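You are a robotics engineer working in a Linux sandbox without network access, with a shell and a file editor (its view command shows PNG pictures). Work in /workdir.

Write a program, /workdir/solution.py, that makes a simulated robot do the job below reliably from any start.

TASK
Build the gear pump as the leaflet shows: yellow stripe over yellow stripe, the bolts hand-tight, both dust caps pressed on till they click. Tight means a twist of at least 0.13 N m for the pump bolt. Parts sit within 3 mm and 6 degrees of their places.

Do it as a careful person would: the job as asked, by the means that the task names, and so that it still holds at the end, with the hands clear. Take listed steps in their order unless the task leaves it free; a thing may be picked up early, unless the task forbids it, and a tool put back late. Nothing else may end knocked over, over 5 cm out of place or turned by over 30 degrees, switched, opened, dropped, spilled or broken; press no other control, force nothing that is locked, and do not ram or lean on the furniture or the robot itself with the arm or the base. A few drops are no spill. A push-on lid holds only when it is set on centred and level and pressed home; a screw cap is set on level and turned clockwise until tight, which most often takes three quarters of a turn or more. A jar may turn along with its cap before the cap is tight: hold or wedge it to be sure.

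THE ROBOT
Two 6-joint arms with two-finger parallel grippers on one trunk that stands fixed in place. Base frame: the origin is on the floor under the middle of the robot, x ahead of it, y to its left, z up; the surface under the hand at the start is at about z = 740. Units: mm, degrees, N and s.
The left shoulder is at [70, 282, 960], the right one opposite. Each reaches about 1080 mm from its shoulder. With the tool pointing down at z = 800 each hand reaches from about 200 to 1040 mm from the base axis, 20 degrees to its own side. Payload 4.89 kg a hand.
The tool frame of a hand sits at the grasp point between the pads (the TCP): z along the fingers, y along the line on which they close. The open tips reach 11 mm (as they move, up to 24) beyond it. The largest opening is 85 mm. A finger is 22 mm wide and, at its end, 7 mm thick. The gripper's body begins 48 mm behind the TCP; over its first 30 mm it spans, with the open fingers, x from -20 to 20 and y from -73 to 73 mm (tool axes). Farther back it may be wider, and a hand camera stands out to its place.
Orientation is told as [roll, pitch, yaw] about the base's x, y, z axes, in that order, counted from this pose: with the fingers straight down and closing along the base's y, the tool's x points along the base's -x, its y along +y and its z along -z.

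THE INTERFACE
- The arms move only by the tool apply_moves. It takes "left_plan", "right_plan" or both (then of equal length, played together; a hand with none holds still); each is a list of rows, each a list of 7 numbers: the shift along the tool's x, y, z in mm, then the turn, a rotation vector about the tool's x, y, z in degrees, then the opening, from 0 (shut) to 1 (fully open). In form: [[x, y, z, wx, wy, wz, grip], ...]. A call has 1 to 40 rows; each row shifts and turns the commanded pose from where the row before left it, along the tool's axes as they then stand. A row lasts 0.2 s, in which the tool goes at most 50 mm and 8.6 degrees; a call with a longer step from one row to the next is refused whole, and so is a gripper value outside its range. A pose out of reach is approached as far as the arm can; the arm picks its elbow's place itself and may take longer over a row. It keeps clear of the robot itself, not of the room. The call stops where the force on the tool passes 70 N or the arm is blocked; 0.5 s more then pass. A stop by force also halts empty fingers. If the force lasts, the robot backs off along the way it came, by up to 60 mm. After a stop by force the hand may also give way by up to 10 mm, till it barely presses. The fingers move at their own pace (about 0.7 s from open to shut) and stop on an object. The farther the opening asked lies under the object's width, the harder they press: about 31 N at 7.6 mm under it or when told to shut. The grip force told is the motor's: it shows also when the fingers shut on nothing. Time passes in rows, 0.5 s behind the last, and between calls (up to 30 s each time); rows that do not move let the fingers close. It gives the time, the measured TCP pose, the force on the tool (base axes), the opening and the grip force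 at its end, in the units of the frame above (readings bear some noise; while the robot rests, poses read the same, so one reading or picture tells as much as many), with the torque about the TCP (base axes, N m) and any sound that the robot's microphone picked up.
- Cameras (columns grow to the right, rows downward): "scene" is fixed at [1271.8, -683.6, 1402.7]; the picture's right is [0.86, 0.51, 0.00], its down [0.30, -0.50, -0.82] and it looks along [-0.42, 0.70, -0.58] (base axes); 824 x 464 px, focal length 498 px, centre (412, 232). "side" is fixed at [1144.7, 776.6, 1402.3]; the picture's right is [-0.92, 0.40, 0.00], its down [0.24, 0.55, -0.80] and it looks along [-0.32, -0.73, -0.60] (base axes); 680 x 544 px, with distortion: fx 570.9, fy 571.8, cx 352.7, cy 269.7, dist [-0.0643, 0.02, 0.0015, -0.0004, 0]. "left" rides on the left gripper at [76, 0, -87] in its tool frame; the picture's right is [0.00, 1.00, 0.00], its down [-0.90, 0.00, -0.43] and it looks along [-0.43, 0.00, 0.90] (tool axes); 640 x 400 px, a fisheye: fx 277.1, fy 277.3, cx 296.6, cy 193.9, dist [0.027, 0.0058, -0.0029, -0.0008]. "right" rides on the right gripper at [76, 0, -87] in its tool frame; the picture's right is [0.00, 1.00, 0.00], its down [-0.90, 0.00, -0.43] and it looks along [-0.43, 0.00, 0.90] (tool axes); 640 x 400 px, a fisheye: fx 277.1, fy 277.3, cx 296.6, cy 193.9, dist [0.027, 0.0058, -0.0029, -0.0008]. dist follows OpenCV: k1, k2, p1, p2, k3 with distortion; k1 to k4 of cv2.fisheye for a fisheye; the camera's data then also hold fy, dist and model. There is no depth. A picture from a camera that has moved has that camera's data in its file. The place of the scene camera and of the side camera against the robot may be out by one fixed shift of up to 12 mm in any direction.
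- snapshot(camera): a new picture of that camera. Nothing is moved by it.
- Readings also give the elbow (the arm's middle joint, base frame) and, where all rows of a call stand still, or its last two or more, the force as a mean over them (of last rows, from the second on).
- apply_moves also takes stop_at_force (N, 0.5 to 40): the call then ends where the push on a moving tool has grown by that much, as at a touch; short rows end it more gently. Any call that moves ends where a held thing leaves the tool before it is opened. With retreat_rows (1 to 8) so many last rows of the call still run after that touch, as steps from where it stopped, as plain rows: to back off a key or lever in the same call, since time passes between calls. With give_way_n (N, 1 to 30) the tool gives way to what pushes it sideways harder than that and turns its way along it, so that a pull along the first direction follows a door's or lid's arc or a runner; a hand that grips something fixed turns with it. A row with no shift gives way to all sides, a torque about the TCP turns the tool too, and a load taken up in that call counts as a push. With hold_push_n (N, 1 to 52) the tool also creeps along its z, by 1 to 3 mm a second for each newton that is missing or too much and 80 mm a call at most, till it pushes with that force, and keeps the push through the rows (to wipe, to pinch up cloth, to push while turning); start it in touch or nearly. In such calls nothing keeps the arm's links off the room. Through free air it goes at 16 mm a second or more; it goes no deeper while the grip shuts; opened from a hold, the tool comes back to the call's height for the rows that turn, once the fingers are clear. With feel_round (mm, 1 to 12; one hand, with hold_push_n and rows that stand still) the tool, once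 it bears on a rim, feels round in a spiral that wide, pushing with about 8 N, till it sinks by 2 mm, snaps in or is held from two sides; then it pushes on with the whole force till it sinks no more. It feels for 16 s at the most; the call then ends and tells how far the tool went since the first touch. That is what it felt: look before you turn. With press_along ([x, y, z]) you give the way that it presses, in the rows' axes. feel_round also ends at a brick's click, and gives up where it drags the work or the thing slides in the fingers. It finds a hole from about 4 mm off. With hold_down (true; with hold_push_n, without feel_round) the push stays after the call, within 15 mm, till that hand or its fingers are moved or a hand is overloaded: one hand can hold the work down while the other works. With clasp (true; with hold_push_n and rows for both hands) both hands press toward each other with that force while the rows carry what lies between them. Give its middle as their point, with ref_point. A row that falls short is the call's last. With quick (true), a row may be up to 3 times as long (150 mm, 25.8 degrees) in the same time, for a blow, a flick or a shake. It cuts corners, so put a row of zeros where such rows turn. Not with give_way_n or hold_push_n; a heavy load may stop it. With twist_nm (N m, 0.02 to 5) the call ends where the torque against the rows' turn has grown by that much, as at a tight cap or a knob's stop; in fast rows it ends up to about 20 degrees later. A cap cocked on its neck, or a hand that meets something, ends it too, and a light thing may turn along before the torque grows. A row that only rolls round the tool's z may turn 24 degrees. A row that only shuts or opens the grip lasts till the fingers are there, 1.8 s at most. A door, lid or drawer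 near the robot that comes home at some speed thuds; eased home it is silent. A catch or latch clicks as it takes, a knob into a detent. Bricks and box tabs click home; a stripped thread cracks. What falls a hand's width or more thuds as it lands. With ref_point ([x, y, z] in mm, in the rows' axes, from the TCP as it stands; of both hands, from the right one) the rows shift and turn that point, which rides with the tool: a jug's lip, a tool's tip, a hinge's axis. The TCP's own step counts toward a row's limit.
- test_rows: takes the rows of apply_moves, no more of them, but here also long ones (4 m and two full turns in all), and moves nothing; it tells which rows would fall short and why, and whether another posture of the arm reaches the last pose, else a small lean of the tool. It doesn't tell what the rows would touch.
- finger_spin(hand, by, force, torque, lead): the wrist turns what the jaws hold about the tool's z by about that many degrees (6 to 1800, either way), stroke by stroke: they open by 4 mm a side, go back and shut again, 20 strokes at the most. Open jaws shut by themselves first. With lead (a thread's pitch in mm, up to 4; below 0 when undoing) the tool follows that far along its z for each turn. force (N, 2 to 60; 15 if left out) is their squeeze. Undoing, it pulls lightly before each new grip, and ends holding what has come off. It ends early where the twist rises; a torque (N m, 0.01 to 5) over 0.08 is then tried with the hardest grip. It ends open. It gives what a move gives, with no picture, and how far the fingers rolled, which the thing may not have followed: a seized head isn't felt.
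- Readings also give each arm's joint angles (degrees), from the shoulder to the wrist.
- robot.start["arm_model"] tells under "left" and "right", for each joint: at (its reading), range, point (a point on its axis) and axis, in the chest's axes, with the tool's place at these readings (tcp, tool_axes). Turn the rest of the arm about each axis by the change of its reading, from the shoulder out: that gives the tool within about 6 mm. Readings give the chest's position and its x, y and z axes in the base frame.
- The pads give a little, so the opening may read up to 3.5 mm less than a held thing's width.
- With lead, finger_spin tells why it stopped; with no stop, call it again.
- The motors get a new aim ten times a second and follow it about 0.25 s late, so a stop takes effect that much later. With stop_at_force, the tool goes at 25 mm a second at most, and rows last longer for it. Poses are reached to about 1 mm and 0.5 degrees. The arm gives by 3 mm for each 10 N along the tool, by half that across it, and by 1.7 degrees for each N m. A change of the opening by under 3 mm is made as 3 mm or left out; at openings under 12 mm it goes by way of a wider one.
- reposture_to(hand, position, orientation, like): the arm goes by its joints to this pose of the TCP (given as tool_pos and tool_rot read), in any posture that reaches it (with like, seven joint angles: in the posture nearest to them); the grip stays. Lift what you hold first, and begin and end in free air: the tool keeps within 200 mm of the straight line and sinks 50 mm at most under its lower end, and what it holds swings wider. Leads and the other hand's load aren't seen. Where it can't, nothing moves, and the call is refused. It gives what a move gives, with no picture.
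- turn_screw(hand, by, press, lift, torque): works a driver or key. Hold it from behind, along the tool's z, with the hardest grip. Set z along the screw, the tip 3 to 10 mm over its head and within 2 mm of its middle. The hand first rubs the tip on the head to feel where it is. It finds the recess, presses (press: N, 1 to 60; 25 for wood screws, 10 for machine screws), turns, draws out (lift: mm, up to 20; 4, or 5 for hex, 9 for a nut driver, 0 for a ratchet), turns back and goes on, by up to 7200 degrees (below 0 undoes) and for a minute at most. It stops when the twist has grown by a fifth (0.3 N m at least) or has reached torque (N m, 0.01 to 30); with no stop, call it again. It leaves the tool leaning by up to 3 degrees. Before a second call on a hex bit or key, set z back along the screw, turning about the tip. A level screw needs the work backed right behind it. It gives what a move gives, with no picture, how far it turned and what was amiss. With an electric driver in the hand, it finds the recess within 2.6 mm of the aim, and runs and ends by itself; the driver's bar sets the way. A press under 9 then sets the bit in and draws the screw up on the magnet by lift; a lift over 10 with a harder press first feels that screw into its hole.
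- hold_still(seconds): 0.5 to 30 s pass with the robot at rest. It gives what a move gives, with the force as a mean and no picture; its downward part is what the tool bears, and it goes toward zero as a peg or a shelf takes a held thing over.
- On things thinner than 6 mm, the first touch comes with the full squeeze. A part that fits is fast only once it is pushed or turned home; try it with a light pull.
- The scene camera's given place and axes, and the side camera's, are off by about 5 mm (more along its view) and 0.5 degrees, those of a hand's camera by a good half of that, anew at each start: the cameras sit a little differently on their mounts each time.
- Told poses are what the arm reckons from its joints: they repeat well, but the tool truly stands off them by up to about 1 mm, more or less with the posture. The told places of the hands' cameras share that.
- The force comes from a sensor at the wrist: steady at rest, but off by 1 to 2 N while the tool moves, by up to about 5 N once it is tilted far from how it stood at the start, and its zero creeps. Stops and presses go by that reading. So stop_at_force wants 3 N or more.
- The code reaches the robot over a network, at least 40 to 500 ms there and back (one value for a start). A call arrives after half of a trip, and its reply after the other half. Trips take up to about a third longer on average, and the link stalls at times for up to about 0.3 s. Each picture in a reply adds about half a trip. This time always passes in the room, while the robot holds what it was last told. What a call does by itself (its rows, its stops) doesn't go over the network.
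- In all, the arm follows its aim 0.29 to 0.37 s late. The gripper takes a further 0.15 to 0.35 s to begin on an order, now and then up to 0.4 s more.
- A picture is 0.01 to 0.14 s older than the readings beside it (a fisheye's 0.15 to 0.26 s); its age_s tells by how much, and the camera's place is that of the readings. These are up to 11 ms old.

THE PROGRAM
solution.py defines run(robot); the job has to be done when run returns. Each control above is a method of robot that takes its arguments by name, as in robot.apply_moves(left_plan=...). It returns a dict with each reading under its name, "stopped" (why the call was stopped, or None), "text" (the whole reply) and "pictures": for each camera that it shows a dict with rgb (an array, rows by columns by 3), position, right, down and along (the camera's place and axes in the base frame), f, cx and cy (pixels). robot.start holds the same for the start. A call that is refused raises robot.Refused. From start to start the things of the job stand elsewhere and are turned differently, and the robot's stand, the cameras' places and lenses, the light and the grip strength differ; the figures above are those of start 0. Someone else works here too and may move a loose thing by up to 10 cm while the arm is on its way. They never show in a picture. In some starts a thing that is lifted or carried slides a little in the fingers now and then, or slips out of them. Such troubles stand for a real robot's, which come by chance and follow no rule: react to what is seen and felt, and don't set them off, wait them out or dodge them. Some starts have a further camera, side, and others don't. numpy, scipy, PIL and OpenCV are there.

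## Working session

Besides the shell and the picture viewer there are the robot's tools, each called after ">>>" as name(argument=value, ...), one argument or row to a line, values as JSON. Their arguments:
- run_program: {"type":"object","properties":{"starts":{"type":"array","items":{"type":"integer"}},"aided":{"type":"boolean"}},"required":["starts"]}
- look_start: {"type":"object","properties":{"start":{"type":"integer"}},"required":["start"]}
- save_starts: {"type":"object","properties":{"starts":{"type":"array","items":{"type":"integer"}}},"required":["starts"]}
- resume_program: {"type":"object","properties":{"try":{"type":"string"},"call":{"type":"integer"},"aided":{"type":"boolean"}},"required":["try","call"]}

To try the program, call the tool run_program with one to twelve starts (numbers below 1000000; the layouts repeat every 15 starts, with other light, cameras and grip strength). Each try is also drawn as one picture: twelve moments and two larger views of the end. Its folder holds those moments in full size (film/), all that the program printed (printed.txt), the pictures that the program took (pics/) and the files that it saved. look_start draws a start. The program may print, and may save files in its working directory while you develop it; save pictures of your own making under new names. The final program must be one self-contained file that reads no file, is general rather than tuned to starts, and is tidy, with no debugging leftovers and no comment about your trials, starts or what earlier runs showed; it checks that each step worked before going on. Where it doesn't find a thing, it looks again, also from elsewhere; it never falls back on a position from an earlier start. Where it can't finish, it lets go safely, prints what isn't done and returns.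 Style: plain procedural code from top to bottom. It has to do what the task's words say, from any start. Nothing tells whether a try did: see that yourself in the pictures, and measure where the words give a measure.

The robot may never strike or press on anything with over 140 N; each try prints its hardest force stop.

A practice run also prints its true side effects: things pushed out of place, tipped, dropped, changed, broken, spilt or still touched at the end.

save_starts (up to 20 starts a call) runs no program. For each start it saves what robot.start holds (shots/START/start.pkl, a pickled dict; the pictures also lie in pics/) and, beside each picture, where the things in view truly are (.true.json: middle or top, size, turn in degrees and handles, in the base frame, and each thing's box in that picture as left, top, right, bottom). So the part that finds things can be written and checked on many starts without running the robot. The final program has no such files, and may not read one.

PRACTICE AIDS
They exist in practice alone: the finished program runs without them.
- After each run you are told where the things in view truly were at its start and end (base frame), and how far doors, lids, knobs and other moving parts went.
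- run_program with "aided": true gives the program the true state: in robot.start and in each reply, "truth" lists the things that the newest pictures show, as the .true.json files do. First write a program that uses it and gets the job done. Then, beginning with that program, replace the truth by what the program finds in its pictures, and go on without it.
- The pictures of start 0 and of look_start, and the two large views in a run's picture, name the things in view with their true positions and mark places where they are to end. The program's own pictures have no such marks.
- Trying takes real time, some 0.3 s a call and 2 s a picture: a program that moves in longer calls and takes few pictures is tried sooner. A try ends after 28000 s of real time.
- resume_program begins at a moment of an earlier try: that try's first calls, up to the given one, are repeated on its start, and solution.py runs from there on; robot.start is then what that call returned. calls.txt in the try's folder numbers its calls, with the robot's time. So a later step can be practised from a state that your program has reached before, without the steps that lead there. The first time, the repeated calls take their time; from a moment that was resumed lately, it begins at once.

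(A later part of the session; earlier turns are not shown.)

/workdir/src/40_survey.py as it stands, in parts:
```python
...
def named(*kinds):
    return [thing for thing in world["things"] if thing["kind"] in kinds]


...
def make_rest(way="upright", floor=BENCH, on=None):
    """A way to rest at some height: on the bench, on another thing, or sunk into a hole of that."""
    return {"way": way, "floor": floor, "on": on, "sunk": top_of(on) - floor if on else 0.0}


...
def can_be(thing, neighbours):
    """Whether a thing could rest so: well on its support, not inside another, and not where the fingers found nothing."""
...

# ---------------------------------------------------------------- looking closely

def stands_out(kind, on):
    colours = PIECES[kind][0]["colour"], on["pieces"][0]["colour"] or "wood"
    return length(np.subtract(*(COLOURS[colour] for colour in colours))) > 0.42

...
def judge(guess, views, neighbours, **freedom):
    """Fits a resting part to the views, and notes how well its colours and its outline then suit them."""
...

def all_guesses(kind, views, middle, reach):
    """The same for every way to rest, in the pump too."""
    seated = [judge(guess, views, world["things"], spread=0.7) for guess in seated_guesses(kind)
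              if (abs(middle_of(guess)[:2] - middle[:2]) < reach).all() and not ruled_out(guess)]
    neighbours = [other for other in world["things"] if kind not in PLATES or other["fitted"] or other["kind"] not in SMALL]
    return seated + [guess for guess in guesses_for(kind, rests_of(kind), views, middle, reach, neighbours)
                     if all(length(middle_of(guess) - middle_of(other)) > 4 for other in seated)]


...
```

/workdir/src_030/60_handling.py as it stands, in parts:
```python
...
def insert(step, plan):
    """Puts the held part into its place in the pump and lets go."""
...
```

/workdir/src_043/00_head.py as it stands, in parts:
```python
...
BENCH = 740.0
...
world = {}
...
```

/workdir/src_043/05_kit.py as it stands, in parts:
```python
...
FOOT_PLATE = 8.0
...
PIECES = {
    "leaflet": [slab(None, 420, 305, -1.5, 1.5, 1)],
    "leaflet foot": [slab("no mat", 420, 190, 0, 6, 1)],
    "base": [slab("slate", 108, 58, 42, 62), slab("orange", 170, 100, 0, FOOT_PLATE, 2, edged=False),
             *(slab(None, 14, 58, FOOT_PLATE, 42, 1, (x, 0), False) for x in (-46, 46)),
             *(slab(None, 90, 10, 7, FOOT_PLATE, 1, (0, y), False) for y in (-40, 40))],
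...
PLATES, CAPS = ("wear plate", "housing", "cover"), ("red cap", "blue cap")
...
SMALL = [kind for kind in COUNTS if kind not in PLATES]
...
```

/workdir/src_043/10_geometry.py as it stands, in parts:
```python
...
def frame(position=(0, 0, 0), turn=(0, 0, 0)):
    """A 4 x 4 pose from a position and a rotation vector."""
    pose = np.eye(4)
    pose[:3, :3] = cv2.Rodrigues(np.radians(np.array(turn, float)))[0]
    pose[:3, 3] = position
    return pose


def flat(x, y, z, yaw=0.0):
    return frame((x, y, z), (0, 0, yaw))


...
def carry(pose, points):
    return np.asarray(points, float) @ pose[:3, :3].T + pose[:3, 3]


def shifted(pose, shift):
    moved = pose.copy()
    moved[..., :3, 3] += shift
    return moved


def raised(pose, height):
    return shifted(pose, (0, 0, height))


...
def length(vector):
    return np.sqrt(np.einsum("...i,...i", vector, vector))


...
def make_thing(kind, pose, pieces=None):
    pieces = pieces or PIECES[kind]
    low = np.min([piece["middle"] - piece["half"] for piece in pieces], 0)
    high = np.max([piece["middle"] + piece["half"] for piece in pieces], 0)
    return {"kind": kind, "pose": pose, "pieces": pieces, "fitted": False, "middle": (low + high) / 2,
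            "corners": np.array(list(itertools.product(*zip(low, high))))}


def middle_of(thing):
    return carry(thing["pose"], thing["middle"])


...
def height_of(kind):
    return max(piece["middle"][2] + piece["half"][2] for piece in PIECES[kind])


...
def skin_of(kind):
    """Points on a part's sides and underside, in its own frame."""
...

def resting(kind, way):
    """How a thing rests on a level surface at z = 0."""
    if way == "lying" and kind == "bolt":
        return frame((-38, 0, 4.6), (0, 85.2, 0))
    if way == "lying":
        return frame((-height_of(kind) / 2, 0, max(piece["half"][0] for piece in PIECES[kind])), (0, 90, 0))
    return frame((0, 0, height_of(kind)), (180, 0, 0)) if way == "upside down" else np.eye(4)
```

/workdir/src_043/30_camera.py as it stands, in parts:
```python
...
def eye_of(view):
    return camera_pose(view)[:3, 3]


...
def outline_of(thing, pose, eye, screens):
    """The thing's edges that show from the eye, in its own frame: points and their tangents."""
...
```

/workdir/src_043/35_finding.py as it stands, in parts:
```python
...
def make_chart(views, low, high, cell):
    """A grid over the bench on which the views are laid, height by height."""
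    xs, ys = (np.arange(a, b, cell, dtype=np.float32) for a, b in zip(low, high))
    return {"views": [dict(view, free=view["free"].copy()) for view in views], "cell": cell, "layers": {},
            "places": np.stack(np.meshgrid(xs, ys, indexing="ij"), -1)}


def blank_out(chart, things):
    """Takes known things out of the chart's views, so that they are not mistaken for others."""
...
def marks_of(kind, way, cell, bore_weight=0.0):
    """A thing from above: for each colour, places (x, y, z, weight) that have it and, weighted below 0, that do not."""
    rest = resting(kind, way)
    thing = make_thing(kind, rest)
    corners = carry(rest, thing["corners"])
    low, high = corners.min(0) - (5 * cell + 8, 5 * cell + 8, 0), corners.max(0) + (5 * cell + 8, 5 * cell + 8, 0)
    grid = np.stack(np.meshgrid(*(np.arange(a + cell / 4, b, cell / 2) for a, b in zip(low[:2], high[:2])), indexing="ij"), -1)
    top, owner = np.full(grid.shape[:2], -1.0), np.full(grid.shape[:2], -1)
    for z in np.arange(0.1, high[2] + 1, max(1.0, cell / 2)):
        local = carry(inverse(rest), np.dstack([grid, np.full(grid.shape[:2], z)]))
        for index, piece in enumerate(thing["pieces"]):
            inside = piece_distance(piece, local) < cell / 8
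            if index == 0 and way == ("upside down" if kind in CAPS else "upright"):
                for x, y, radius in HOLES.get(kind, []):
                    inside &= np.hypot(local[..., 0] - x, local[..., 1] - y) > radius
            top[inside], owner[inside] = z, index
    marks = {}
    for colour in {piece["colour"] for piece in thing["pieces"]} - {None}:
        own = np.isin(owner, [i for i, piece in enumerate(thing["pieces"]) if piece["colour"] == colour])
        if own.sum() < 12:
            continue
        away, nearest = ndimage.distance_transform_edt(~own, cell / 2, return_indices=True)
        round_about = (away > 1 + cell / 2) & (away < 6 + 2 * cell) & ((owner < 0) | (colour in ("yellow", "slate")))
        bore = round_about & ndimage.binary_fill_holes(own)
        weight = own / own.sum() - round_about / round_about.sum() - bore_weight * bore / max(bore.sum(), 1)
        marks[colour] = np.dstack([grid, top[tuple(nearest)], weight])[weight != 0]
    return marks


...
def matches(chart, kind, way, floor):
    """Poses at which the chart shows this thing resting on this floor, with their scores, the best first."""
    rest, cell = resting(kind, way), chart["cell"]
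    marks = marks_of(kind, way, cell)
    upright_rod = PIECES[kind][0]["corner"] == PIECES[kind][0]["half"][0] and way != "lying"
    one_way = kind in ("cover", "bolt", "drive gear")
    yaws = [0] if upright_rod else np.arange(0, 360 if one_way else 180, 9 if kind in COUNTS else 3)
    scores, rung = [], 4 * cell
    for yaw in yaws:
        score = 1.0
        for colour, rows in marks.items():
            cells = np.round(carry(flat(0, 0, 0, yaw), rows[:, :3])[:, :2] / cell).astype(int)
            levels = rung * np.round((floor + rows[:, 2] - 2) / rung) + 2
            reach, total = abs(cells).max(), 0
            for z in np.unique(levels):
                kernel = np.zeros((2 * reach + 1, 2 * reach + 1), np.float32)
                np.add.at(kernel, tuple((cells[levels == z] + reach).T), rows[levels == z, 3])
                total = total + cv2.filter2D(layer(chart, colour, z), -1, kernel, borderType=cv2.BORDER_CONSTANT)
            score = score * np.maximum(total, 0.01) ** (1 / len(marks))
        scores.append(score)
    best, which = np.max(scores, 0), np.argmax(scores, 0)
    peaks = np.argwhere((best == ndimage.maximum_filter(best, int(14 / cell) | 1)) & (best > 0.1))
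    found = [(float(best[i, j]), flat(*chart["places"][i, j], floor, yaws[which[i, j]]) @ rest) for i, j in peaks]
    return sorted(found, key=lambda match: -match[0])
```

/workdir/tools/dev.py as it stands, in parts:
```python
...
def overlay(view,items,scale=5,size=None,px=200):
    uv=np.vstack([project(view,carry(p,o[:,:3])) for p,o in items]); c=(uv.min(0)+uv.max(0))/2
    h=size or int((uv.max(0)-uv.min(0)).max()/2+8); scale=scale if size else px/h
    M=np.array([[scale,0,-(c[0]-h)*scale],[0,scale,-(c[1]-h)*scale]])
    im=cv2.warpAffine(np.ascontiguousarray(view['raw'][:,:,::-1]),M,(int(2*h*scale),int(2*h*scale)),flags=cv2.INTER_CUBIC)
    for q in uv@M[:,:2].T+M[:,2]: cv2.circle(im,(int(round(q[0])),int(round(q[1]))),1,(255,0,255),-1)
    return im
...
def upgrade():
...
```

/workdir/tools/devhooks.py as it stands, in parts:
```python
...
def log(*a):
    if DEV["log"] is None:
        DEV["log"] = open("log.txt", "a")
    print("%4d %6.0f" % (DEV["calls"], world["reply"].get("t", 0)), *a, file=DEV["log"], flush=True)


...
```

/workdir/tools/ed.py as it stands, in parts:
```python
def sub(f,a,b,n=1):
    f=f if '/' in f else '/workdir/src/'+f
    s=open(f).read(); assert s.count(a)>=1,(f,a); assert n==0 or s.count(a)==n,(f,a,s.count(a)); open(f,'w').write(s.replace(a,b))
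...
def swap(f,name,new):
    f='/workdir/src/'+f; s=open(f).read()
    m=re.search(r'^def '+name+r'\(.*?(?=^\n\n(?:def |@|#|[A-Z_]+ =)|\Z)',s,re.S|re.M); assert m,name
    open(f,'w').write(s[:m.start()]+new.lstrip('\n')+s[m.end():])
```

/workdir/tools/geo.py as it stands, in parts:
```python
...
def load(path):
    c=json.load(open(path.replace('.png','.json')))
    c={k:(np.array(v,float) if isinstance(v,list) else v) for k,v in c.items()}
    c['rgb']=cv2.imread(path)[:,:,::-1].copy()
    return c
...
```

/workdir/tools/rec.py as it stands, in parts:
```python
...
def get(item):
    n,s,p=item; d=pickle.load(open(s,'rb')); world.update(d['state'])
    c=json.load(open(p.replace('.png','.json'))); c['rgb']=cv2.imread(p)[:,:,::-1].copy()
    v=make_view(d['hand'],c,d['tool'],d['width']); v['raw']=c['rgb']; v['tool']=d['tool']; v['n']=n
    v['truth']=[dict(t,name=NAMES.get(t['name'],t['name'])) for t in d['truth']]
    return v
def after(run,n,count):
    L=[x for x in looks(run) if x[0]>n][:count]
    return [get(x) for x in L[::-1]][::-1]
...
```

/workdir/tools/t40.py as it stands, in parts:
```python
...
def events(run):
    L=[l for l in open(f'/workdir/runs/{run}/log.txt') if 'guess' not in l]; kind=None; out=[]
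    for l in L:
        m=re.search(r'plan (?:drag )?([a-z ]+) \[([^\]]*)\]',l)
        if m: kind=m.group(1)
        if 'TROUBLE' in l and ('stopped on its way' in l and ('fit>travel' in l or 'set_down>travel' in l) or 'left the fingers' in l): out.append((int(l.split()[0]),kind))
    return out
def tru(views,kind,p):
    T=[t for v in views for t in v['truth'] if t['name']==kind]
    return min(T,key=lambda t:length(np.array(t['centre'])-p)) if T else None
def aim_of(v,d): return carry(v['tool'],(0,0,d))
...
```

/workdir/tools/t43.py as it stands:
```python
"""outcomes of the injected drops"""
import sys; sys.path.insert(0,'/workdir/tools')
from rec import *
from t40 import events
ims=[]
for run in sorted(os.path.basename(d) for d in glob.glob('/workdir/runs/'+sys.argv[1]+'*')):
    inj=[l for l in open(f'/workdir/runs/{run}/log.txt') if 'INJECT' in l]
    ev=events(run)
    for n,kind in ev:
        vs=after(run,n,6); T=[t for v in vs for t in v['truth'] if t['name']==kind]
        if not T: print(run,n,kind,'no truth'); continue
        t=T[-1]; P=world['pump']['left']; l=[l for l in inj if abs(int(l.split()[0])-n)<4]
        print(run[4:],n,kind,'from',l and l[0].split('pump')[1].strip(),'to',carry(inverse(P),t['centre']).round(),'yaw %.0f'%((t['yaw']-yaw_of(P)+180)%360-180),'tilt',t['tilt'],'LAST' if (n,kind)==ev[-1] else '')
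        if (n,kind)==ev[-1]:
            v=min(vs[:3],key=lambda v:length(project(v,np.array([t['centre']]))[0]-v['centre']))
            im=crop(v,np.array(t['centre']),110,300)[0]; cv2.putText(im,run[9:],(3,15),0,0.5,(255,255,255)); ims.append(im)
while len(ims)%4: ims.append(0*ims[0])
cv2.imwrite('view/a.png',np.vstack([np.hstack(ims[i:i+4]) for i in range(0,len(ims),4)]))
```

```bash
cd /workdir; cat tools/rec.py; python tools/t43.py 035 2>&1 | cut -c1-170
```

```text
"""recorded looks of a run"""
import sys; sys.path.insert(0,'/workdir/tools')
from dev import *
import re
def looks(run):
    S=sorted(glob.glob(f'/workdir/runs/{run}/s[0-9]*.pkl'))
    P=[f for f in sorted(glob.glob(f'/workdir/runs/{run}/pics/*_[lr]*.png'),key=lambda f:int(os.path.basename(f).split('_')[0])) if '/000_' not in f]
    assert len(S)==len(P),(len(S),len(P))
    return [(int(s[-8:-4]),s,p) for s,p in zip(S,P)]
def get(item):
    n,s,p=item; d=pickle.load(open(s,'rb')); world.update(d['state'])
    c=json.load(open(p.replace('.png','.json'))); c['rgb']=cv2.imread(p)[:,:,::-1].copy()
    v=make_view(d['hand'],c,d['tool'],d['width']); v['raw']=c['rgb']; v['tool']=d['tool']; v['n']=n
    v['truth']=[dict(t,name=NAMES.get(t['name'],t['name'])) for t in d['truth']]
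    return v
def after(run,n,count):
    L=[x for x in looks(run) if x[0]>n][:count]
    return [get(x) for x in L[::-1]][::-1]
def crop(v,point,half=55,px=260):
    c=project(v,np.array([point],float))[0]; h=half*v['focal'][0]/length(eye_of(v)-point); s=px/2/h
    M=np.array([[s,0,-(c[0]-h)*s],[0,s,-(c[1]-h)*s]])
    return cv2.warpAffine(np.ascontiguousarray(v['raw'][:,:,::-1]),M,(px,px),flags=cv2.INTER_CUBIC),M
start100 294 housing from [  5.34 -19.63 132.36] to [ -16. -135.   12.] yaw 139 tilt 179 
start100 328 housing from [ -6.33 -58.38 109.81] to [-16. -88.  15.] yaw 170 tilt 172 
start100 362 housing from [-35.36 -62.92 103.22] to [-43. -74.  44.] yaw -92 tilt 138 LAST
start101 344 housing from [ -0.2    0.32 127.37] to [  2.   1. 111.] yaw -0 tilt 0 LAST
start103 383 cover from [ -5.68 -19.31 133.6 ] to [-126. -301.   22.] yaw -8 tilt 0 
start103 496 cover from [ 11.13 -64.68 117.73] to [ -19. -147.   30.] yaw -38 tilt 90 LAST
start90 282 housing from [  4.89 -10.87 130.91] to [  -8. -177.   10.] yaw 21 tilt 180 
start90 346 housing from [-25.56  70.23 114.46] to [-24.  86.  15.] yaw -162 tilt 174 
start90 380 housing from [ -0.32   0.45 127.73] to [  0.   7. 104.] yaw -0 tilt 154 
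start90 484 cover from [  8.78  -4.08 129.92] to [ 55. -92.  21.] yaw 26 tilt 165 LAST
start92 352 housing from [  0.02   0.55 127.49] to [ 1.  1. 82.] yaw -179 tilt 0 
start92 434 cover from [  8.28  11.98 136.33] to [-31. 206.  30.] yaw 12 tilt 90 LAST
start93 319 housing from [ -0.38   1.04 126.7 ] to [42. -8. 94.] yaw 9 tilt 27 LAST
start94 374 cover from [ 27.23 -53.92 134.65] to [ 10. -89.  29.] yaw 12 tilt 90 LAST
start95 336 housing from [ 29.43 -31.58 134.21] to [ 117. -229.   11.] yaw 97 tilt 0 
start95 370 housing from [ -4.28 -19.56 132.28] to [ -28. -233.   11.] yaw -155 tilt 180 
start95 404 housing from [  0.35  -5.41 131.76] to [ -74. -276.   13.] yaw -31 tilt 180 
start95 603 cover from [ 49.12  33.94 134.24] to [ -1. 181.  22.] yaw 98 tilt 165 LAST
start96 308 housing from [  0.01   0.04 126.91] to [ -2.   1. 111.] yaw 2 tilt 0 LAST
start97 367 cover from [  3.04   3.75 128.07] to [ 15. 170.  22.] yaw 14 tilt 180 LAST
start98 251 wear plate from [  0.08   0.12 114.07] to [-8.  2. 90.] yaw -0 tilt 24 LAST
start99 155 bushing from [] to [-153.  -48.   10.] yaw -31 tilt 0 
start99 386 housing from [] to [ 140. -121.   11.] yaw 37 tilt 0 
start99 490 cover from [ -0.13  -0.17 126.44] to [230. -93.  21.] yaw 170 tilt 180 LAST
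```

View /workdir/view/a.png

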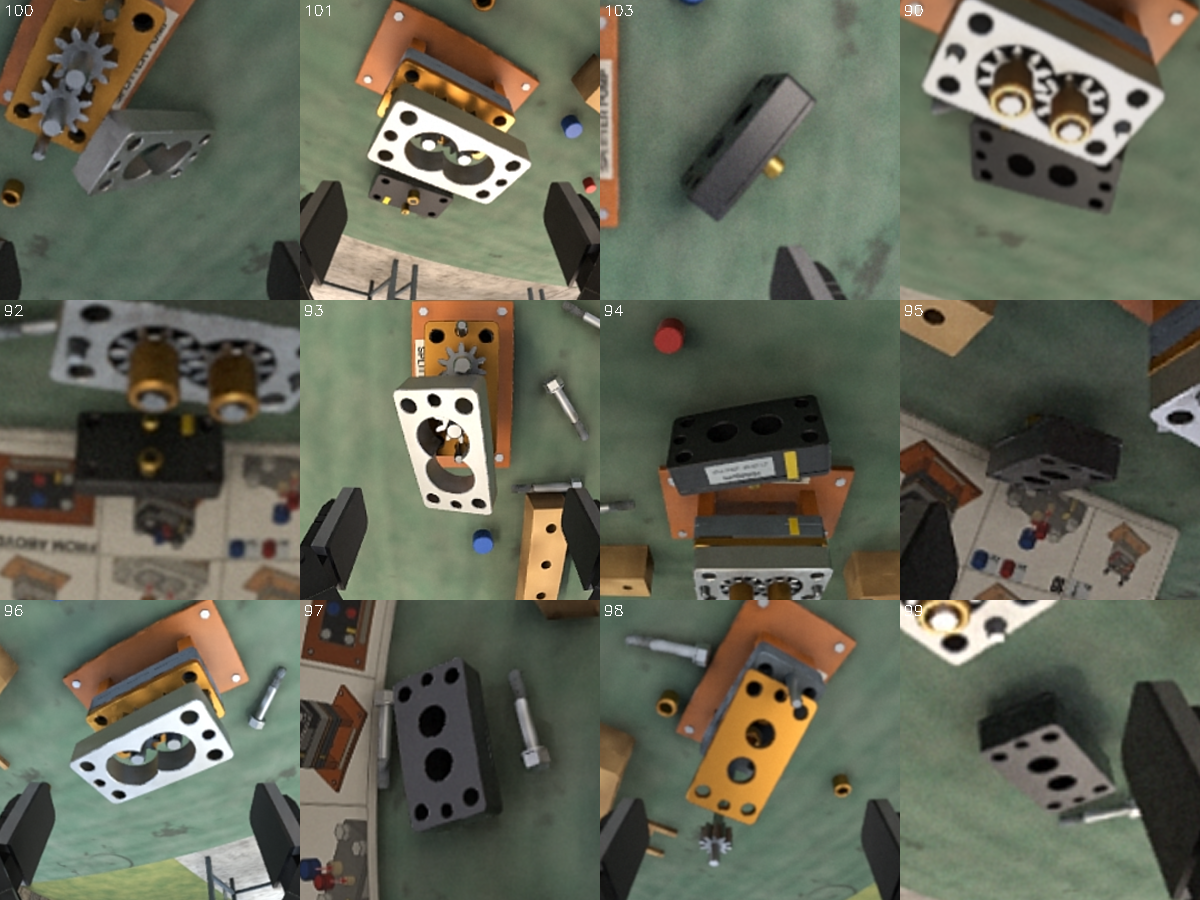

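```bash
cd /workdir; cat > tools/t62.py <<'EOF'
import glob,re,pickle,numpy as np,collections,os
out=[];picks=collections.Counter();runs=0
for f in sorted(glob.glob('/workdir/runs/0[23]*/log.txt')):
    d=os.path.dirname(f); kind=None; L=open(f).read().splitlines()
    if not os.path.exists(d+'/wmap.pkl'): continue
    runs+=1
    P=pickle.load(open(d+'/wmap.pkl','rb'))[0]['pump']['left'][:3,3]
    t0=0
    for l in L:
        m=re.search(r'plan (?:drag )?([a-z ]+) \[',l)
        if m: kind=m.group(1)
        if '   slip ' in l: picks[kind]+=1; t0=float(l.split()[1])
        if 'left the tool' in l:
            m=re.search(r'\[([-\d., ]+)\]\s*$',l)
            if m:
                p=np.array(eval(m.group(1))); out.append((d[-12:],kind,round(np.hypot(*(p-P)[:2])),round(p[2]-740)))
print(runs,sum(picks.values()),picks); print(len(out),collections.Counter(o[1] for o in out))
print(sorted(o[2] for o in out)); print([o for o in out if o[1] in('cover','housing','wear plate')])
EOF
python tools/t62.py
```

```text
76 1213 Counter({'bushing': 304, 'bolt': 211, 'dowel': 182, 'wear plate': 101, 'housing': 82, 'drive gear': 72, 'idler gear': 69, 'red cap': 67, 'blue cap': 63, 'cover': 62})
42 Counter({'bushing': 14, 'bolt': 5, 'dowel': 5, 'wear plate': 4, 'drive gear': 4, 'blue cap': 4, 'housing': 3, 'cover': 2, 'red cap': 1})
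[25, 30, 48, 49, 60, 69, 70, 73, 74, 74, 83, 87, 92, 93, 94, 96, 99, 109, 112, 112, 116, 120, 127, 127, 132, 155, 160, 161, 169, 171, 191, 205, 228, 247, 272, 276, 310, 313, 328, 363, 430, 445]
[('/027_start15', 'wear plate', 92, 130), ('/027_start15', 'housing', 109, 87), ('/030_start32', 'cover', 272, 101), ('/030_start41', 'wear plate', 49, 145), ('/031_start50', 'cover', 160, 93), ('/031_start58', 'wear plate', 276, 48), ('/031_start59', 'wear plate', 112, 133), ('/033_start64', 'housing', 191, 57), ('/035_start99', 'housing', 155, 69)]
```

```bash
cd /workdir; for r in 100 101 103 90 92 93 94 95 96 97 98 99; do echo == $r; tac runs/035_start$r/log.txt | sed '/INJECT/q' | tac | grep -v "guess" | cut -c1-190 | grep "TROUBLE\|found\|!!\|INJECT" | head -7; done
```

```text
== 100
 361    636    INJECT [777.12 134.96 843.05] pump [-35.36 -62.92 103.22]
 362    638   TROUBLE the arm was stopped on its way @ place_part>move_part>fit>travel
 382    667    found housing upright 740.0 [771.59 144.26 751.  ] axis [ 0. -0.  1.] merit 0.06 share 0.28 False true [766. 143. 784.] tilt 138
 392    695    found housing upright 785.0001794315807 [950.09 -53.68 796.  ] axis [ 0. -0.  1.] merit 0.00 share 0.09 False true [766. 143. 784.] tilt 138
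 401    709    found housing upright 809.8300921559309 [828.77 141.31 820.83] axis [-0.  0.  1.] merit 0.02 share 0.26 False true [766. 143. 784.] tilt 138
 479    839    found housing upright 740.0 [772.36 144.92 751.  ] axis [-0. -0.  1.] merit 0.06 share 0.26 False true [766. 143. 784.] tilt 138
 489    862    found housing upright 740.0 [1003.36 -315.77  751.  ] axis [0. 0. 1.] merit 0.01 share 0.14 False true [766. 143. 784.] tilt 138
== 101
 343    678    INJECT [860.01   0.33 867.  ] pump [ -0.2    0.32 127.37]
 344    680   TROUBLE the arm was stopped on its way @ place_part>move_part>fit>travel
 364    708    found housing upright 740.0 [709.96 214.74 751.  ] axis [0. 0. 1.] merit 0.03 share 0.16 False true [859.   3. 851.]
 373    722    found housing upright 740.0 [698.93 193.66 751.  ] axis [-0. -0.  1.] merit 0.03 share 0.19 False true [859.   3. 851.]
 382    737    found housing upright 740.0 [711.21 214.43 751.  ] axis [0. 0. 1.] merit 0.03 share 0.15 False true [859.   3. 851.]
 460    870    found housing upright 740.0 [703.15 200.19 751.  ] axis [-0. -0.  1.] merit 0.02 share 0.15 False true [859.   3. 851.]
 472    892    found housing upright 768.0000189403181 [ 506.67 -539.43  779.  ] axis [0. 0. 1.] merit 0.01 share 0.12 False true [859.   3. 851.]
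== 103
 495   1114    INJECT [775.16  87.93 857.1 ] pump [ 11.13 -64.68 117.73]
 496   1117   TROUBLE the arm was stopped on its way @ place_part>move_part>fit>travel
 516   1152    found cover upright 740.0 [679.05  96.11 761.  ] axis [0. 0. 1.] merit 0.01 share 0.13 False true [693. 118. 769.] tilt 90
 525   1172    found cover upright 740.0 [688.08  96.25 761.  ] axis [-0. -0.  1.] merit 0.02 share 0.13 False true [693. 118. 769.] tilt 90
 534   1192    found cover upright 832.7 [840.38  99.57 853.07] axis [0. 0. 1.] merit 0.01 share 0.33 True true [693. 118. 769.] tilt 90
 610   1338    found cover upright 740.0 [675.55  92.67 761.  ] axis [-0. -0.  1.] merit 0.02 share 0.12 False true [693. 118. 769.] tilt 90
 619   1358    found cover upright 740.0 [712.79 135.27 761.  ] axis [-0. -0.  1.] merit 0.03 share 0.17 False true [693. 118. 769.] tilt 90
== 90
 483   1108    INJECT [865.01   8.32 870.6 ] pump [  8.78  -4.08 129.92]
 484   1111   TROUBLE the arm was stopped on its way @ place_part>move_part>fit>travel
 504   1145    found cover upright 832.7 [860.82  -0.   854.38] axis [ 0. -0.  1.] merit 0.01 share 0.26 True true [953.  55. 762.] tilt 165
 584   1299    found cover upright 832.7 [860.81  -0.87 854.38] axis [ 0. -0.  1.] merit 0.01 share 0.31 True true [953.  55. 762.] tilt 165
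 661   1447    found cover upright 832.7 [859.79   0.24 853.37] axis [-0. -0.  1.] merit 0.01 share 0.33 True true [953.  55. 762.] tilt 165
 661   1447   TROUBLE no cover is to be seen @ place_part
 739   1591    found cover upright 832.7 [860.07   0.18 853.37] axis [ 0. -0.  1.] merit 0.00 share 0.34 True true [953.  55. 762.] tilt 165
== 92
 433   1050    INJECT [ 852.5  -108.62  876.04] pump [  8.28  11.98 136.33]
 434   1052   TROUBLE the arm was stopped on its way @ place_part>move_part>fit>travel
 454   1089    found cover upright 832.7 [ 840.42 -100.58  853.41] axis [-0.  0.  1.] merit 0.01 share 0.37 True true [1045.  -69.  769.] tilt 90
 534   1257    found cover upright 832.7 [ 839.06 -100.38  852.56] axis [0. 0. 1.] merit 0.01 share 0.30 True true [1045.  -69.  769.] tilt 90
 610   1409    found cover upright 832.7 [ 840.4  -100.38  853.41] axis [-0.  0.  1.] merit 0.01 share 0.32 True true [1045.  -69.  769.] tilt 90
 610   1409   TROUBLE no cover is to be seen @ place_part
 688   1563    found cover upright 832.7 [ 840.57 -100.61  853.41] axis [-0.  0.  1.] merit 0.01 share 0.33 True true [1045.  -69.  769.] tilt 90
== 93
 318    633    INJECT [858.75  99.13 866.4 ] pump [ -0.38   1.04 126.7 ]
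 319    635   TROUBLE the arm was stopped on its way @ place_part>move_part>fit>travel
 339    665    found housing upright 809.8052467522713 [871.01 141.96 820.8 ] axis [0. 0. 1.] merit 0.09 share 0.31 False true [868. 142. 834.] tilt 27
 348    686    found housing upright 809.8052467522713 [861.04 138.32 820.81] axis [-0.  0.  1.] merit 0.04 share 0.19 False true [862. 147. 835.] tilt 49
 357    704    found housing upright 740.0 [879.15 169.15 759.  ] axis [-0. -0.  1.] merit 0.00 share 0.11 False true [862. 141. 833.] tilt 33
 436    836    found housing upright 747.7033353358412 [885.79 111.82 758.7 ] axis [-0. -0.  1.] merit 0.09 share 0.30 False true [862. 141. 833.] tilt 33
 445    854    found housing upright 740.0 [733.23  79.37 751.  ] axis [-0. -0.  1.] merit 0.02 share 0.19 False true [862. 141. 833.] tilt 33
== 94
 373    756    INJECT [786.14 -27.31 874.59] pump [ 27.23 -53.92 134.65]
 374    758   TROUBLE the arm was stopped on its way @ place_part>move_part>fit>travel
 394    796    found cover upright 740.0 [740.06  -0.53 761.  ] axis [-0. -0.  1.] merit 0.04 share 0.24 False true [751. -10. 769.] tilt 90
 403    814    found cover upright 740.0 [765.86 -12.75 761.  ] axis [0. 0. 1.] merit 0.03 share 0.29 False true [751. -10. 769.] tilt 90
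 412    835    found cover upright 740.0 [763.24 -21.2  769.52] axis [0.04 0.14 0.99] merit 0.07 share 0.44 False true [751. -10. 769.] tilt 90
 492    990    found cover upright 740.0 [755.68  -2.82 761.  ] axis [ 0. -0.  1.] merit 0.03 share 0.28 False true [751. -10. 769.] tilt 90
 501   1011    found cover upright 740.0 [739.41  24.52 761.  ] axis [-0.  0.  1.] merit 0.03 share 0.22 False true [751. -10. 769.] tilt 90
== 95
 602   1127    INJECT [873.96  51.35 874.12] pump [ 49.12  33.94 134.24]
 603   1129   TROUBLE the arm was stopped on its way @ place_part>move_part>fit>travel
 623   1158    found cover upright 832.7 [839.92 100.14 853.57] axis [0. 0. 1.] merit 0.01 share 0.32 True true [1021.  101.  762.] tilt 165
 705   1300    found cover upright 740.0 [1011.4    93.78  761.  ] axis [-0. -0.  1.] merit 0.03 share 0.23 False true [1021.  101.  762.] tilt 165
 714   1316    found cover upright 832.7 [839.74 100.04 853.4 ] axis [ 0. -0.  1.] merit 0.01 share 0.33 True true [1021.  101.  762.] tilt 165
 793   1453    found cover upright 740.0 [1011.66   95.23  761.  ] axis [-0.  0.  1.] merit 0.03 share 0.20 False true [1021.  101.  762.] tilt 165
 802   1469    found cover upright 832.7 [839.87  99.97 853.4 ] axis [0. 0. 1.] merit 0.01 share 0.32 True true [1021.  101.  762.] tilt 165
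== 96
 307    622    INJECT [859.7    0.17 867.09] pump [  0.01   0.04 126.91]
 308    623   TROUBLE the arm was stopped on its way @ place_part>move_part>fit>travel
 330    666    found housing upright 740.0 [924.78  80.16 751.  ] axis [-0.  0.  1.] merit 0.01 share 0.09 False true [859.  -3. 851.]
 339    682    found housing upright 740.0 [1028.17  214.98  751.  ] axis [0. 0. 1.] merit 0.00 share 0.06 False true [859.  -3. 851.]
 348    698    found housing upright 740.0 [923.47  81.33 751.  ] axis [0. 0. 1.] merit 0.01 share 0.08 False true [859.  -3. 851.]
 425    831    found housing upright 740.0 [663.46  46.11 751.  ] axis [ 0. -0.  1.] merit 0.01 share 0.16 False true [859.  -3. 851.]
 434    852    found housing upright 740.0 [934.31  73.06 751.  ] axis [ 0. -0.  1.] merit 0.01 share 0.12 False true [859.  -3. 851.]
== 97
 366    759    INJECT [855.85 -96.75 867.7 ] pump [  3.04   3.75 128.07]
 367    761   TROUBLE the arm was stopped on its way @ place_part>move_part>fit>travel
 387    791    found cover upright 832.7 [ 860.22 -100.47  853.33] axis [ 0. -0.  1.] merit 0.01 share 0.29 True true [690. -85. 761.] tilt 180
 467    934    found cover upright 740.0 [ 698.77 -111.9   761.  ] axis [-0.  0.  1.] merit 0.01 share 0.16 False true [690. -85. 761.] tilt 180
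 476    950    found cover upright 832.7 [860.71 -98.98 853.19] axis [ 0. -0.  1.] merit 0.01 share 0.26 True true [690. -85. 761.] tilt 180
 553   1087    found cover upright 740.0 [672.33 -81.62 761.  ] axis [-0. -0.  1.] merit 0.02 share 0.16 False true [690. -85. 761.] tilt 180
 562   1104    found cover upright 832.7 [ 860.25 -100.58  853.33] axis [ 0. -0.  1.] merit 0.01 share 0.30 True true [690. -85. 761.] tilt 180
== 98
 250    501    INJECT [859.8  -99.89 854.34] pump [  0.08   0.12 114.07]
 251    502   TROUBLE the arm was stopped on its way @ place_part>move_part>fit>travel
 271    530    found wear plate upright 802.0 [ 860.2  -100.39  806.27] axis [ 0. -0.  1.] merit 0.07 share 0.28 True true [ 858. -108.  829.] tilt 24
 280    543    found wear plate upright 802.0 [ 860.32 -100.28  806.27] axis [ 0. -0.  1.] merit 0.06 share 0.30 True true [ 858. -108.  829.] tilt 24
 289    567    found wear plate upright 740.0 [1034.12 -135.6   744.  ] axis [-0. -0.  1.] merit 0.00 share 0.01 False true [ 858. -108.  829.] tilt 24
 367    696    found wear plate upright 802.0 [859.26 -99.73 805.14] axis [ 0. -0.  1.] merit 0.09 share 0.35 True true [ 858. -108.  829.] tilt 24
 445    826    found wear plate upright 802.0 [860.15 -99.65 806.27] axis [ 0. -0.  1.] merit 0.06 share 0.26 True true [ 858. -108.  829.] tilt 24
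== 99
 489    980    INJECT [860.2   49.57 866.5 ] pump [ -0.13  -0.17 126.44]
 490    982   TROUBLE the arm was stopped on its way @ place_part>move_part>fit>travel
 510   1011    found cover upright 832.7 [860.67  49.29 853.76] axis [0. 0. 1.] merit 0.01 share 0.31 True true [954. 279. 761.] tilt 180
 588   1141    found cover upright 832.7 [860.41  49.66 853.76] axis [0. 0. 1.] merit 0.01 share 0.30 True true [954. 279. 761.] tilt 180
 667   1270    found cover upright 832.7 [860.75  49.36 853.41] axis [ 0. -0.  1.] merit 0.00 share 0.23 True true [954. 279. 761.] tilt 180
 667   1270   TROUBLE no cover is to be seen @ place_part
 747   1395    found cover upright 832.7 [860.65  49.14 853.41] axis [ 0. -0.  1.] merit 0.01 share 0.33 True true [954. 279. 761.] tilt 180
```

```bash
cd /workdir; grep -h "found \(cover\|housing\|wear\)" runs/03[0-5]*/log.txt | awk '{for(i=1;i<=NF;i++) if($i=="merit" && $(i+1)>0.1) print $4, $(i+1), $(i+3)}' | sort | tr '\n' ';'; echo; sed -n 1,60p src/30_camera.py
```

```text
cover 0.37 0.71;cover 0.40 0.79;cover 0.42 0.80;cover 0.45 0.77;cover 0.45 0.84;cover 0.48 0.82;housing 0.19 0.52;housing 0.55 0.80;housing 0.60 0.95;housing 0.62 0.99;housing 0.71 0.93;housing 0.72 0.96;housing 0.74 0.98;housing 0.76 0.94;housing 0.77 0.94;housing 0.77 0.96;housing 0.77 0.97;housing 0.77 0.98;housing 0.78 0.93;housing 0.78 0.94;housing 0.78 0.94;housing 0.78 0.96;housing 0.79 0.92;housing 0.79 0.96;housing 0.79 0.98;housing 0.80 0.95;housing 0.80 0.96;housing 0.80 0.96;housing 0.81 0.97;housing 0.81 0.97;housing 0.81 0.98;wear 0.17 0.36;wear 0.56 0.96;wear 0.57 0.95;wear 0.58 0.96;wear 0.62 0.90;wear 0.62 0.99;wear 0.65 0.91;wear 0.66 0.97;wear 0.72 0.89;wear 0.72 0.94;wear 0.74 0.86;wear 0.74 0.92;wear 0.74 0.93;wear 0.76 0.90;wear 0.79 0.94;wear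 0.80 0.98;wear 0.82 0.95;wear 0.83 0.96;wear 0.83 0.97;


# ---------------------------------------------------------------- pictures

def make_view(hand, picture, tool, width):
    """A picture of a hand's camera, with the fingers masked and its colours taken relative to the bench mat."""
    told = np.eye(4)
    told[:3] = np.array([picture[key] for key in ("right", "down", "along", "position")], float).T
    rgb = cv2.GaussianBlur(picture["rgb"].astype(np.float32), (0, 0), 0.6)
    view = {"hand": hand, "told": told, "dist": [float(k) for k in picture["dist"]],
            "focal": np.array([picture["f"], picture["fy"]]), "centre": np.array([picture["cx"], picture["cy"]])}
    rows, columns = np.indices(rgb.shape[:2])
    free = (np.hypot(columns - picture["cx"], rows - picture["cy"]) < 1.1 * picture["f"]).astype(np.uint8)
    pad, links = finger_balls(width)
    links = (links[:, None, :3] + (links[:, None, 3:] + 3) * np.vstack([np.eye(3), -np.eye(3)])).reshape(-1, 3)
    palm = np.array([(x, y, z) for x in (-22, 22) for y in (0, 40) for z in (-48, -90)])
    knuckle = np.vstack([pad[pad[:, 1] > width / 2, :3], links[links[:, 1] > width / 2 + 8]])
    for mirror, points in itertools.product(((1, 1, 1), (1, -1, 1)), (pad[:, :3], knuckle, np.vstack([links, palm[palm[:, 1] > 0]]), palm)):
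        cv2.fillConvexPoly(free, cv2.convexHull(project(view, carry(tool, points * mirror)).round().astype(np.int32)), 0)
    view["free"] = cv2.erode(free, np.ones((3, 3), np.uint8), borderValue=0)
    logs = np.log(rgb + 6)
    red, blue = logs[..., 0] - logs[..., 1], logs[..., 2] - logs[..., 1]
    green = (free > 0) & (red < -0.08) & (blue > red - 0.15) & (blue < 0.12)
    view["rgb"] = rgb / np.median(rgb[green] if green.sum() > 500 else rgb[free > 0], axis=0)
    return view


def camera_pose(view):
    return view["told"] @ view.get("mount", world["mount"][view["hand"]])


def eye_of(view):
    return camera_pose(view)[:3, 3]


def project(view, points):
    pose = camera_pose(view).astype(points.dtype)
    local = (points - pose[:3, 3]) @ pose[:3, :3]
    radius = np.hypot(local[..., 0], local[..., 1]) + 1e-9
    angle = np.arctan2(radius, local[..., 2])
    a2, k = np.minimum(angle, 1.5) ** 2, view["dist"]
    bent = angle * (1 + a2 * (k[0] + a2 * (k[1] + a2 * (k[2] + a2 * k[3]))))
    return view["centre"] + view["focal"] * local[..., :2] * (bent / radius)[..., None]


def sample(image, pixels):
    """The picture's values at an array of pixel places."""
    places = pixels.astype(np.float32).reshape(-1, pixels.shape[-2], 2)
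    values = cv2.remap(image, places[..., 0], places[..., 1], cv2.INTER_LINEAR)
    return values.reshape(pixels.shape[:-1] + image.shape[2:])


def likeness(rgb, colour):
    """From 0 to 1, how like a colour of the kit these values are."""
    logs = np.log(rgb + 0.03)
    red, blue, bright = COLOURS[colour]
    tint = (logs[..., 0] - logs[..., 1] - red) ** 2 + (logs[..., 2] - logs[..., 1] - blue) ** 2
    shade = (logs[..., 0] + logs[..., 1] + logs[..., 2]) / 3 - bright
    vivid = (red ** 2 + blue ** 2) ** 0.5
    return np.exp(-0.5 * (tint / (0.06 + 0.2 * vivid) ** 2 + (shade / (0.4 + 0.5 * vivid)) ** 2))
```

```bash
cd /workdir; cat > /tmp/e2.py <<'EOF'
import sys; sys.path.insert(0,'/workdir/tools')
from ed import *
swap('10_geometry.py','resting','''
def resting(kind, way):
    """How a thing rests on a level surface at z = 0. The way of a leaning plate is given as its turn from upright."""
    if way == "upright":
        return np.eye(4)
    if way == "lying" and kind == "bolt":
        return frame((-38, 0, 4.6), (0, 85.2, 0))
    if way == "lying":
        return frame((-height_of(kind) / 2, 0, max(piece["half"][0] for piece in PIECES[kind])), (0, 90, 0))
    pose = frame(turn={"upside down": (180, 0, 0), "on edge": (90, 0, 0), "on end": (0, 90, 0)}.get(way, way))
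    return shifted(pose, -np.r_[carry(pose, PIECES[kind][0]["middle"])[:2], carry(pose, skin_of(kind))[:, 2].min()])


def way_of(pose):
    """The way of resting that is nearest to a plate's pose."""
    return ("on end", "on edge", "upright" if pose[2, 2] > 0 else "upside down")[np.argmax(abs(pose[2, :3]) * (1, 1, 1.3))]
''')
sub('35_finding.py','''            if index == 0 and way == ("upside down" if kind in CAPS else "upright"):''','''            if index == 0 and (kind in PLATES or way == ("upside down" if kind in CAPS else "upright")):''')
sub('35_finding.py','''        if own.sum() < 12:
            continue''','''        if own.sum() < 12 or colour == "yellow" and way != "upright":
            continue''')
sub('35_finding.py','''    one_way = kind in ("cover", "bolt", "drive gear")''','''    one_way = kind in ("cover", "bolt", "drive gear") or kind in PLATES and way != "upright"''')
sub('40_survey.py','''def all_guesses(kind''','''def tumbled_guesses(kind, views, middle, reach, neighbours):
    """Where a plate may have come to rest any way up: on the bench, against something, or on top of the pump."""
    base, found, guesses = named("base")[0], [], []
    turns = [(0, 0, 0)] + [tuple(angle * axis) for angle in np.arange(22.5, 181 if kind == "cover" else 91, 22.5) for axis in np.eye(3)[:2]]
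    for place, extent, floors, most in ((middle, reach, [0], 180), (middle_of(base), 130, (24, 48, 72, 96), 45)):
        chart = make_chart(views, place[:2] - extent, place[:2] + extent, 4.0)
        blank_out(chart, [other for other in neighbours if other["kind"] in ("leaflet", "clutter", *PLATES) and not other["fitted"]])
        found += [match for floor in floors for turn in turns if max(turn) <= most for match in matches(chart, kind, turn, BENCH + floor)[:2]]
    for score, pose in sorted(found, key=lambda match: -match[0])[:24]:
        way = way_of(pose)
        for yaw in (0, 180) if kind == "cover" and way == "upright" else [0]:
            guess = judge(dict(make_thing(kind, pose @ flat(0, 0, 0, yaw)), score=score, **make_rest(way)), views, neighbours, **TUMBLED)
            skin = carry(guess["pose"], skin_of(kind))
            low = skin[:, 2].min()
            if low > BENCH - 3 and can_be(guess, neighbours):
                perched = low > BENCH + FOOT_PLATE + 3
                guesses.append(dict(guess, pose=raised(guess["pose"], max(BENCH - low, 0)), floor=max(low, BENCH),
                                    on=base if perched else None, sunk=perched * max(BENCH + 114 - low, 1)))
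    return guesses


def all_guesses(kind''')
sub('40_survey.py','''# ---------------------------------------------------------------- looking closely
''','''# ---------------------------------------------------------------- looking closely

TUMBLED = {"spread": 5.0, "lift": 5.0, "spans": (10, 7, 5, 3, 2, 1.5)}

''')
EOF
python /tmp/e2.py; cat > tools/t63.py <<'EOF'
import sys; sys.path.insert(0,'/workdir/tools')
from rec import *
import dev
dev.log=lambda *a:None
from t40 import events,tru,aim_of
def d2(g,vs):
    t=tru(vs,g['kind'],middle_of(g)); e=length(middle_of(g)-t['centre']) if t else 99
    return '%s f%d sc%.2f m%.2f s%.2f e%.0f t%.0f/%s'%(g['way'],g['floor']-740,g['score'],g['merit'],g['share'],e,np.degrees(np.arccos(np.clip(g['pose'][2,2],-1,1))),t and t['tilt'])
if __name__=='__main__':
  ims=[]
  for r in sys.argv[1:]:
    run='035_start'+r; n,kind=events(run)[-1]
    vs=after(run,n,3); upgrade(); t0=time.time(); mid=aim_of(vs[0],200)
    nb=[o for o in world['things'] if o['fitted'] or o['kind'] not in SMALL]
    G=sorted(tumbled_guesses(kind,vs,mid,260,nb),key=lambda g:-g['merit'])
    print(r,kind,'%.0fs'%(time.time()-t0),len(G),' | '.join(d2(g,vs) for g in G[:4]),flush=True)
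    g=G[0]
    ims.append(np.hstack([cv2.resize(overlay(v,[(g['pose'],o)],px=100),(200,200)) if len(o:=outline_of(g,g['pose'],eye_of(v),[])[0]) else np.zeros((200,200,3),np.uint8) for v in vs]))
  while len(ims)%2: ims.append(0*ims[0])
  cv2.imwrite('view/a%s.png'%sys.argv[1],np.vstack([np.hstack(ims[i:i+2]) for i in range(0,len(ims),2)]))
EOF
(python tools/t63.py 100 101 93 96 98 > /tmp/o1 2>&1 &  python tools/t63.py 103 90 92 94 95 97 99 > /tmp/o2 2>&1; wait); cat /tmp/o1 /tmp/o2
```

```text
100 housing 5s 19 upright f0 sc0.42 m0.51 s0.94 e1 t43/138 | upright f0 sc0.34 m0.48 s0.89 e1 t42/138 | upright f10 sc0.27 m0.07 s0.33 e18 t7/138 | upright f20 sc0.28 m0.06 s0.26 e7 t15/138
101 housing 5s 16 upright f99 sc0.60 m0.68 s0.98 e1 t0/0 | upright f99 sc0.47 m0.68 s0.98 e1 t0/0 | on edge f0 sc0.28 m0.41 s0.85 e86 t80/0 | on edge f0 sc0.30 m0.27 s0.56 e85 t92/0
93 housing 5s 13 upright f58 sc0.46 m0.55 s0.94 e1 t27/27 | upright f58 sc0.40 m0.54 s0.92 e1 t27/27 | upright f59 sc0.49 m0.14 s0.37 e14 t17/27 | upright f46 sc0.44 m0.09 s0.29 e19 t21/27
96 housing 5s 14 upright f99 sc0.64 m0.76 s0.98 e1 t0/0 | upright f99 sc0.50 m0.76 s0.99 e1 t1/0 | on edge f0 sc0.31 m0.39 s0.82 e84 t81/0 | on edge f0 sc0.36 m0.21 s0.51 e85 t91/0
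98 wear plate 5s 20 upright f63 sc0.64 m0.76 s0.97 e1 t24/24 | upright f53 sc0.50 m0.30 s0.50 e3 t33/24 | upright f69 sc0.57 m0.24 s0.43 e2 t19/24 | upright f65 sc0.50 m0.22 s0.43 e2 t32/24
103 cover 8s 22 on edge f0 sc0.55 m0.39 s0.65 e14 t90/90 | on edge f0 sc0.39 m0.21 s0.38 e8 t105/90 | on edge f0 sc0.40 m0.11 s0.21 e27 t66/90 | upside down f1 sc0.30 m0.10 s0.32 e20 t150/90
90 cover 9s 30 upside down f0 sc0.41 m0.43 s0.88 e2 t165/165 | upside down f0 sc0.41 m0.42 s0.87 e2 t165/165 | upside down f0 sc0.43 m0.40 s0.82 e1 t165/165 | upside down f0 sc0.39 m0.15 s0.45 e3 t165/165
92 cover 10s 6 upright f62 sc0.15 m0.02 s0.54 e217 t13/90 | upright f63 sc0.15 m0.02 s0.52 e217 t11/90 | upright f71 sc0.15 m0.01 s0.41 e226 t24/90 | upright f69 sc0.15 m0.01 s0.39 e226 t28/90
94 cover 8s 21 on edge f0 sc0.28 m0.34 s0.81 e1 t90/90 | on edge f0 sc0.28 m0.27 s0.62 e15 t90/90 | on edge f0 sc0.37 m0.26 s0.61 e15 t90/90 | on edge f0 sc0.26 m0.10 s0.38 e14 t54/90
95 cover 8s 14 upside down f0 sc0.35 m0.12 s0.52 e23 t157/165 | upside down f1 sc0.29 m0.11 s0.47 e50 t151/165 | upside down f3 sc0.31 m0.05 s0.45 e33 t159/165 | upside down f10 sc0.31 m0.05 s0.35 e34 t160/165
97 cover 8s 24 upside down f0 sc0.49 m0.49 s0.97 e1 t180/180 | upside down f0 sc0.49 m0.49 s0.97 e1 t180/180 | upside down f5 sc0.47 m0.18 s0.49 e8 t163/180 | upside down f2 sc0.45 m0.11 s0.34 e10 t137/180
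99 cover 8s 13 upside down f0 sc0.38 m0.45 s0.91 e1 t180/180 | upside down f0 sc0.38 m0.42 s0.88 e1 t180/180 | upside down f1 sc0.37 m0.12 s0.40 e18 t177/180 | upside down f1 sc0.30 m0.11 s0.41 e16 t155/180
```

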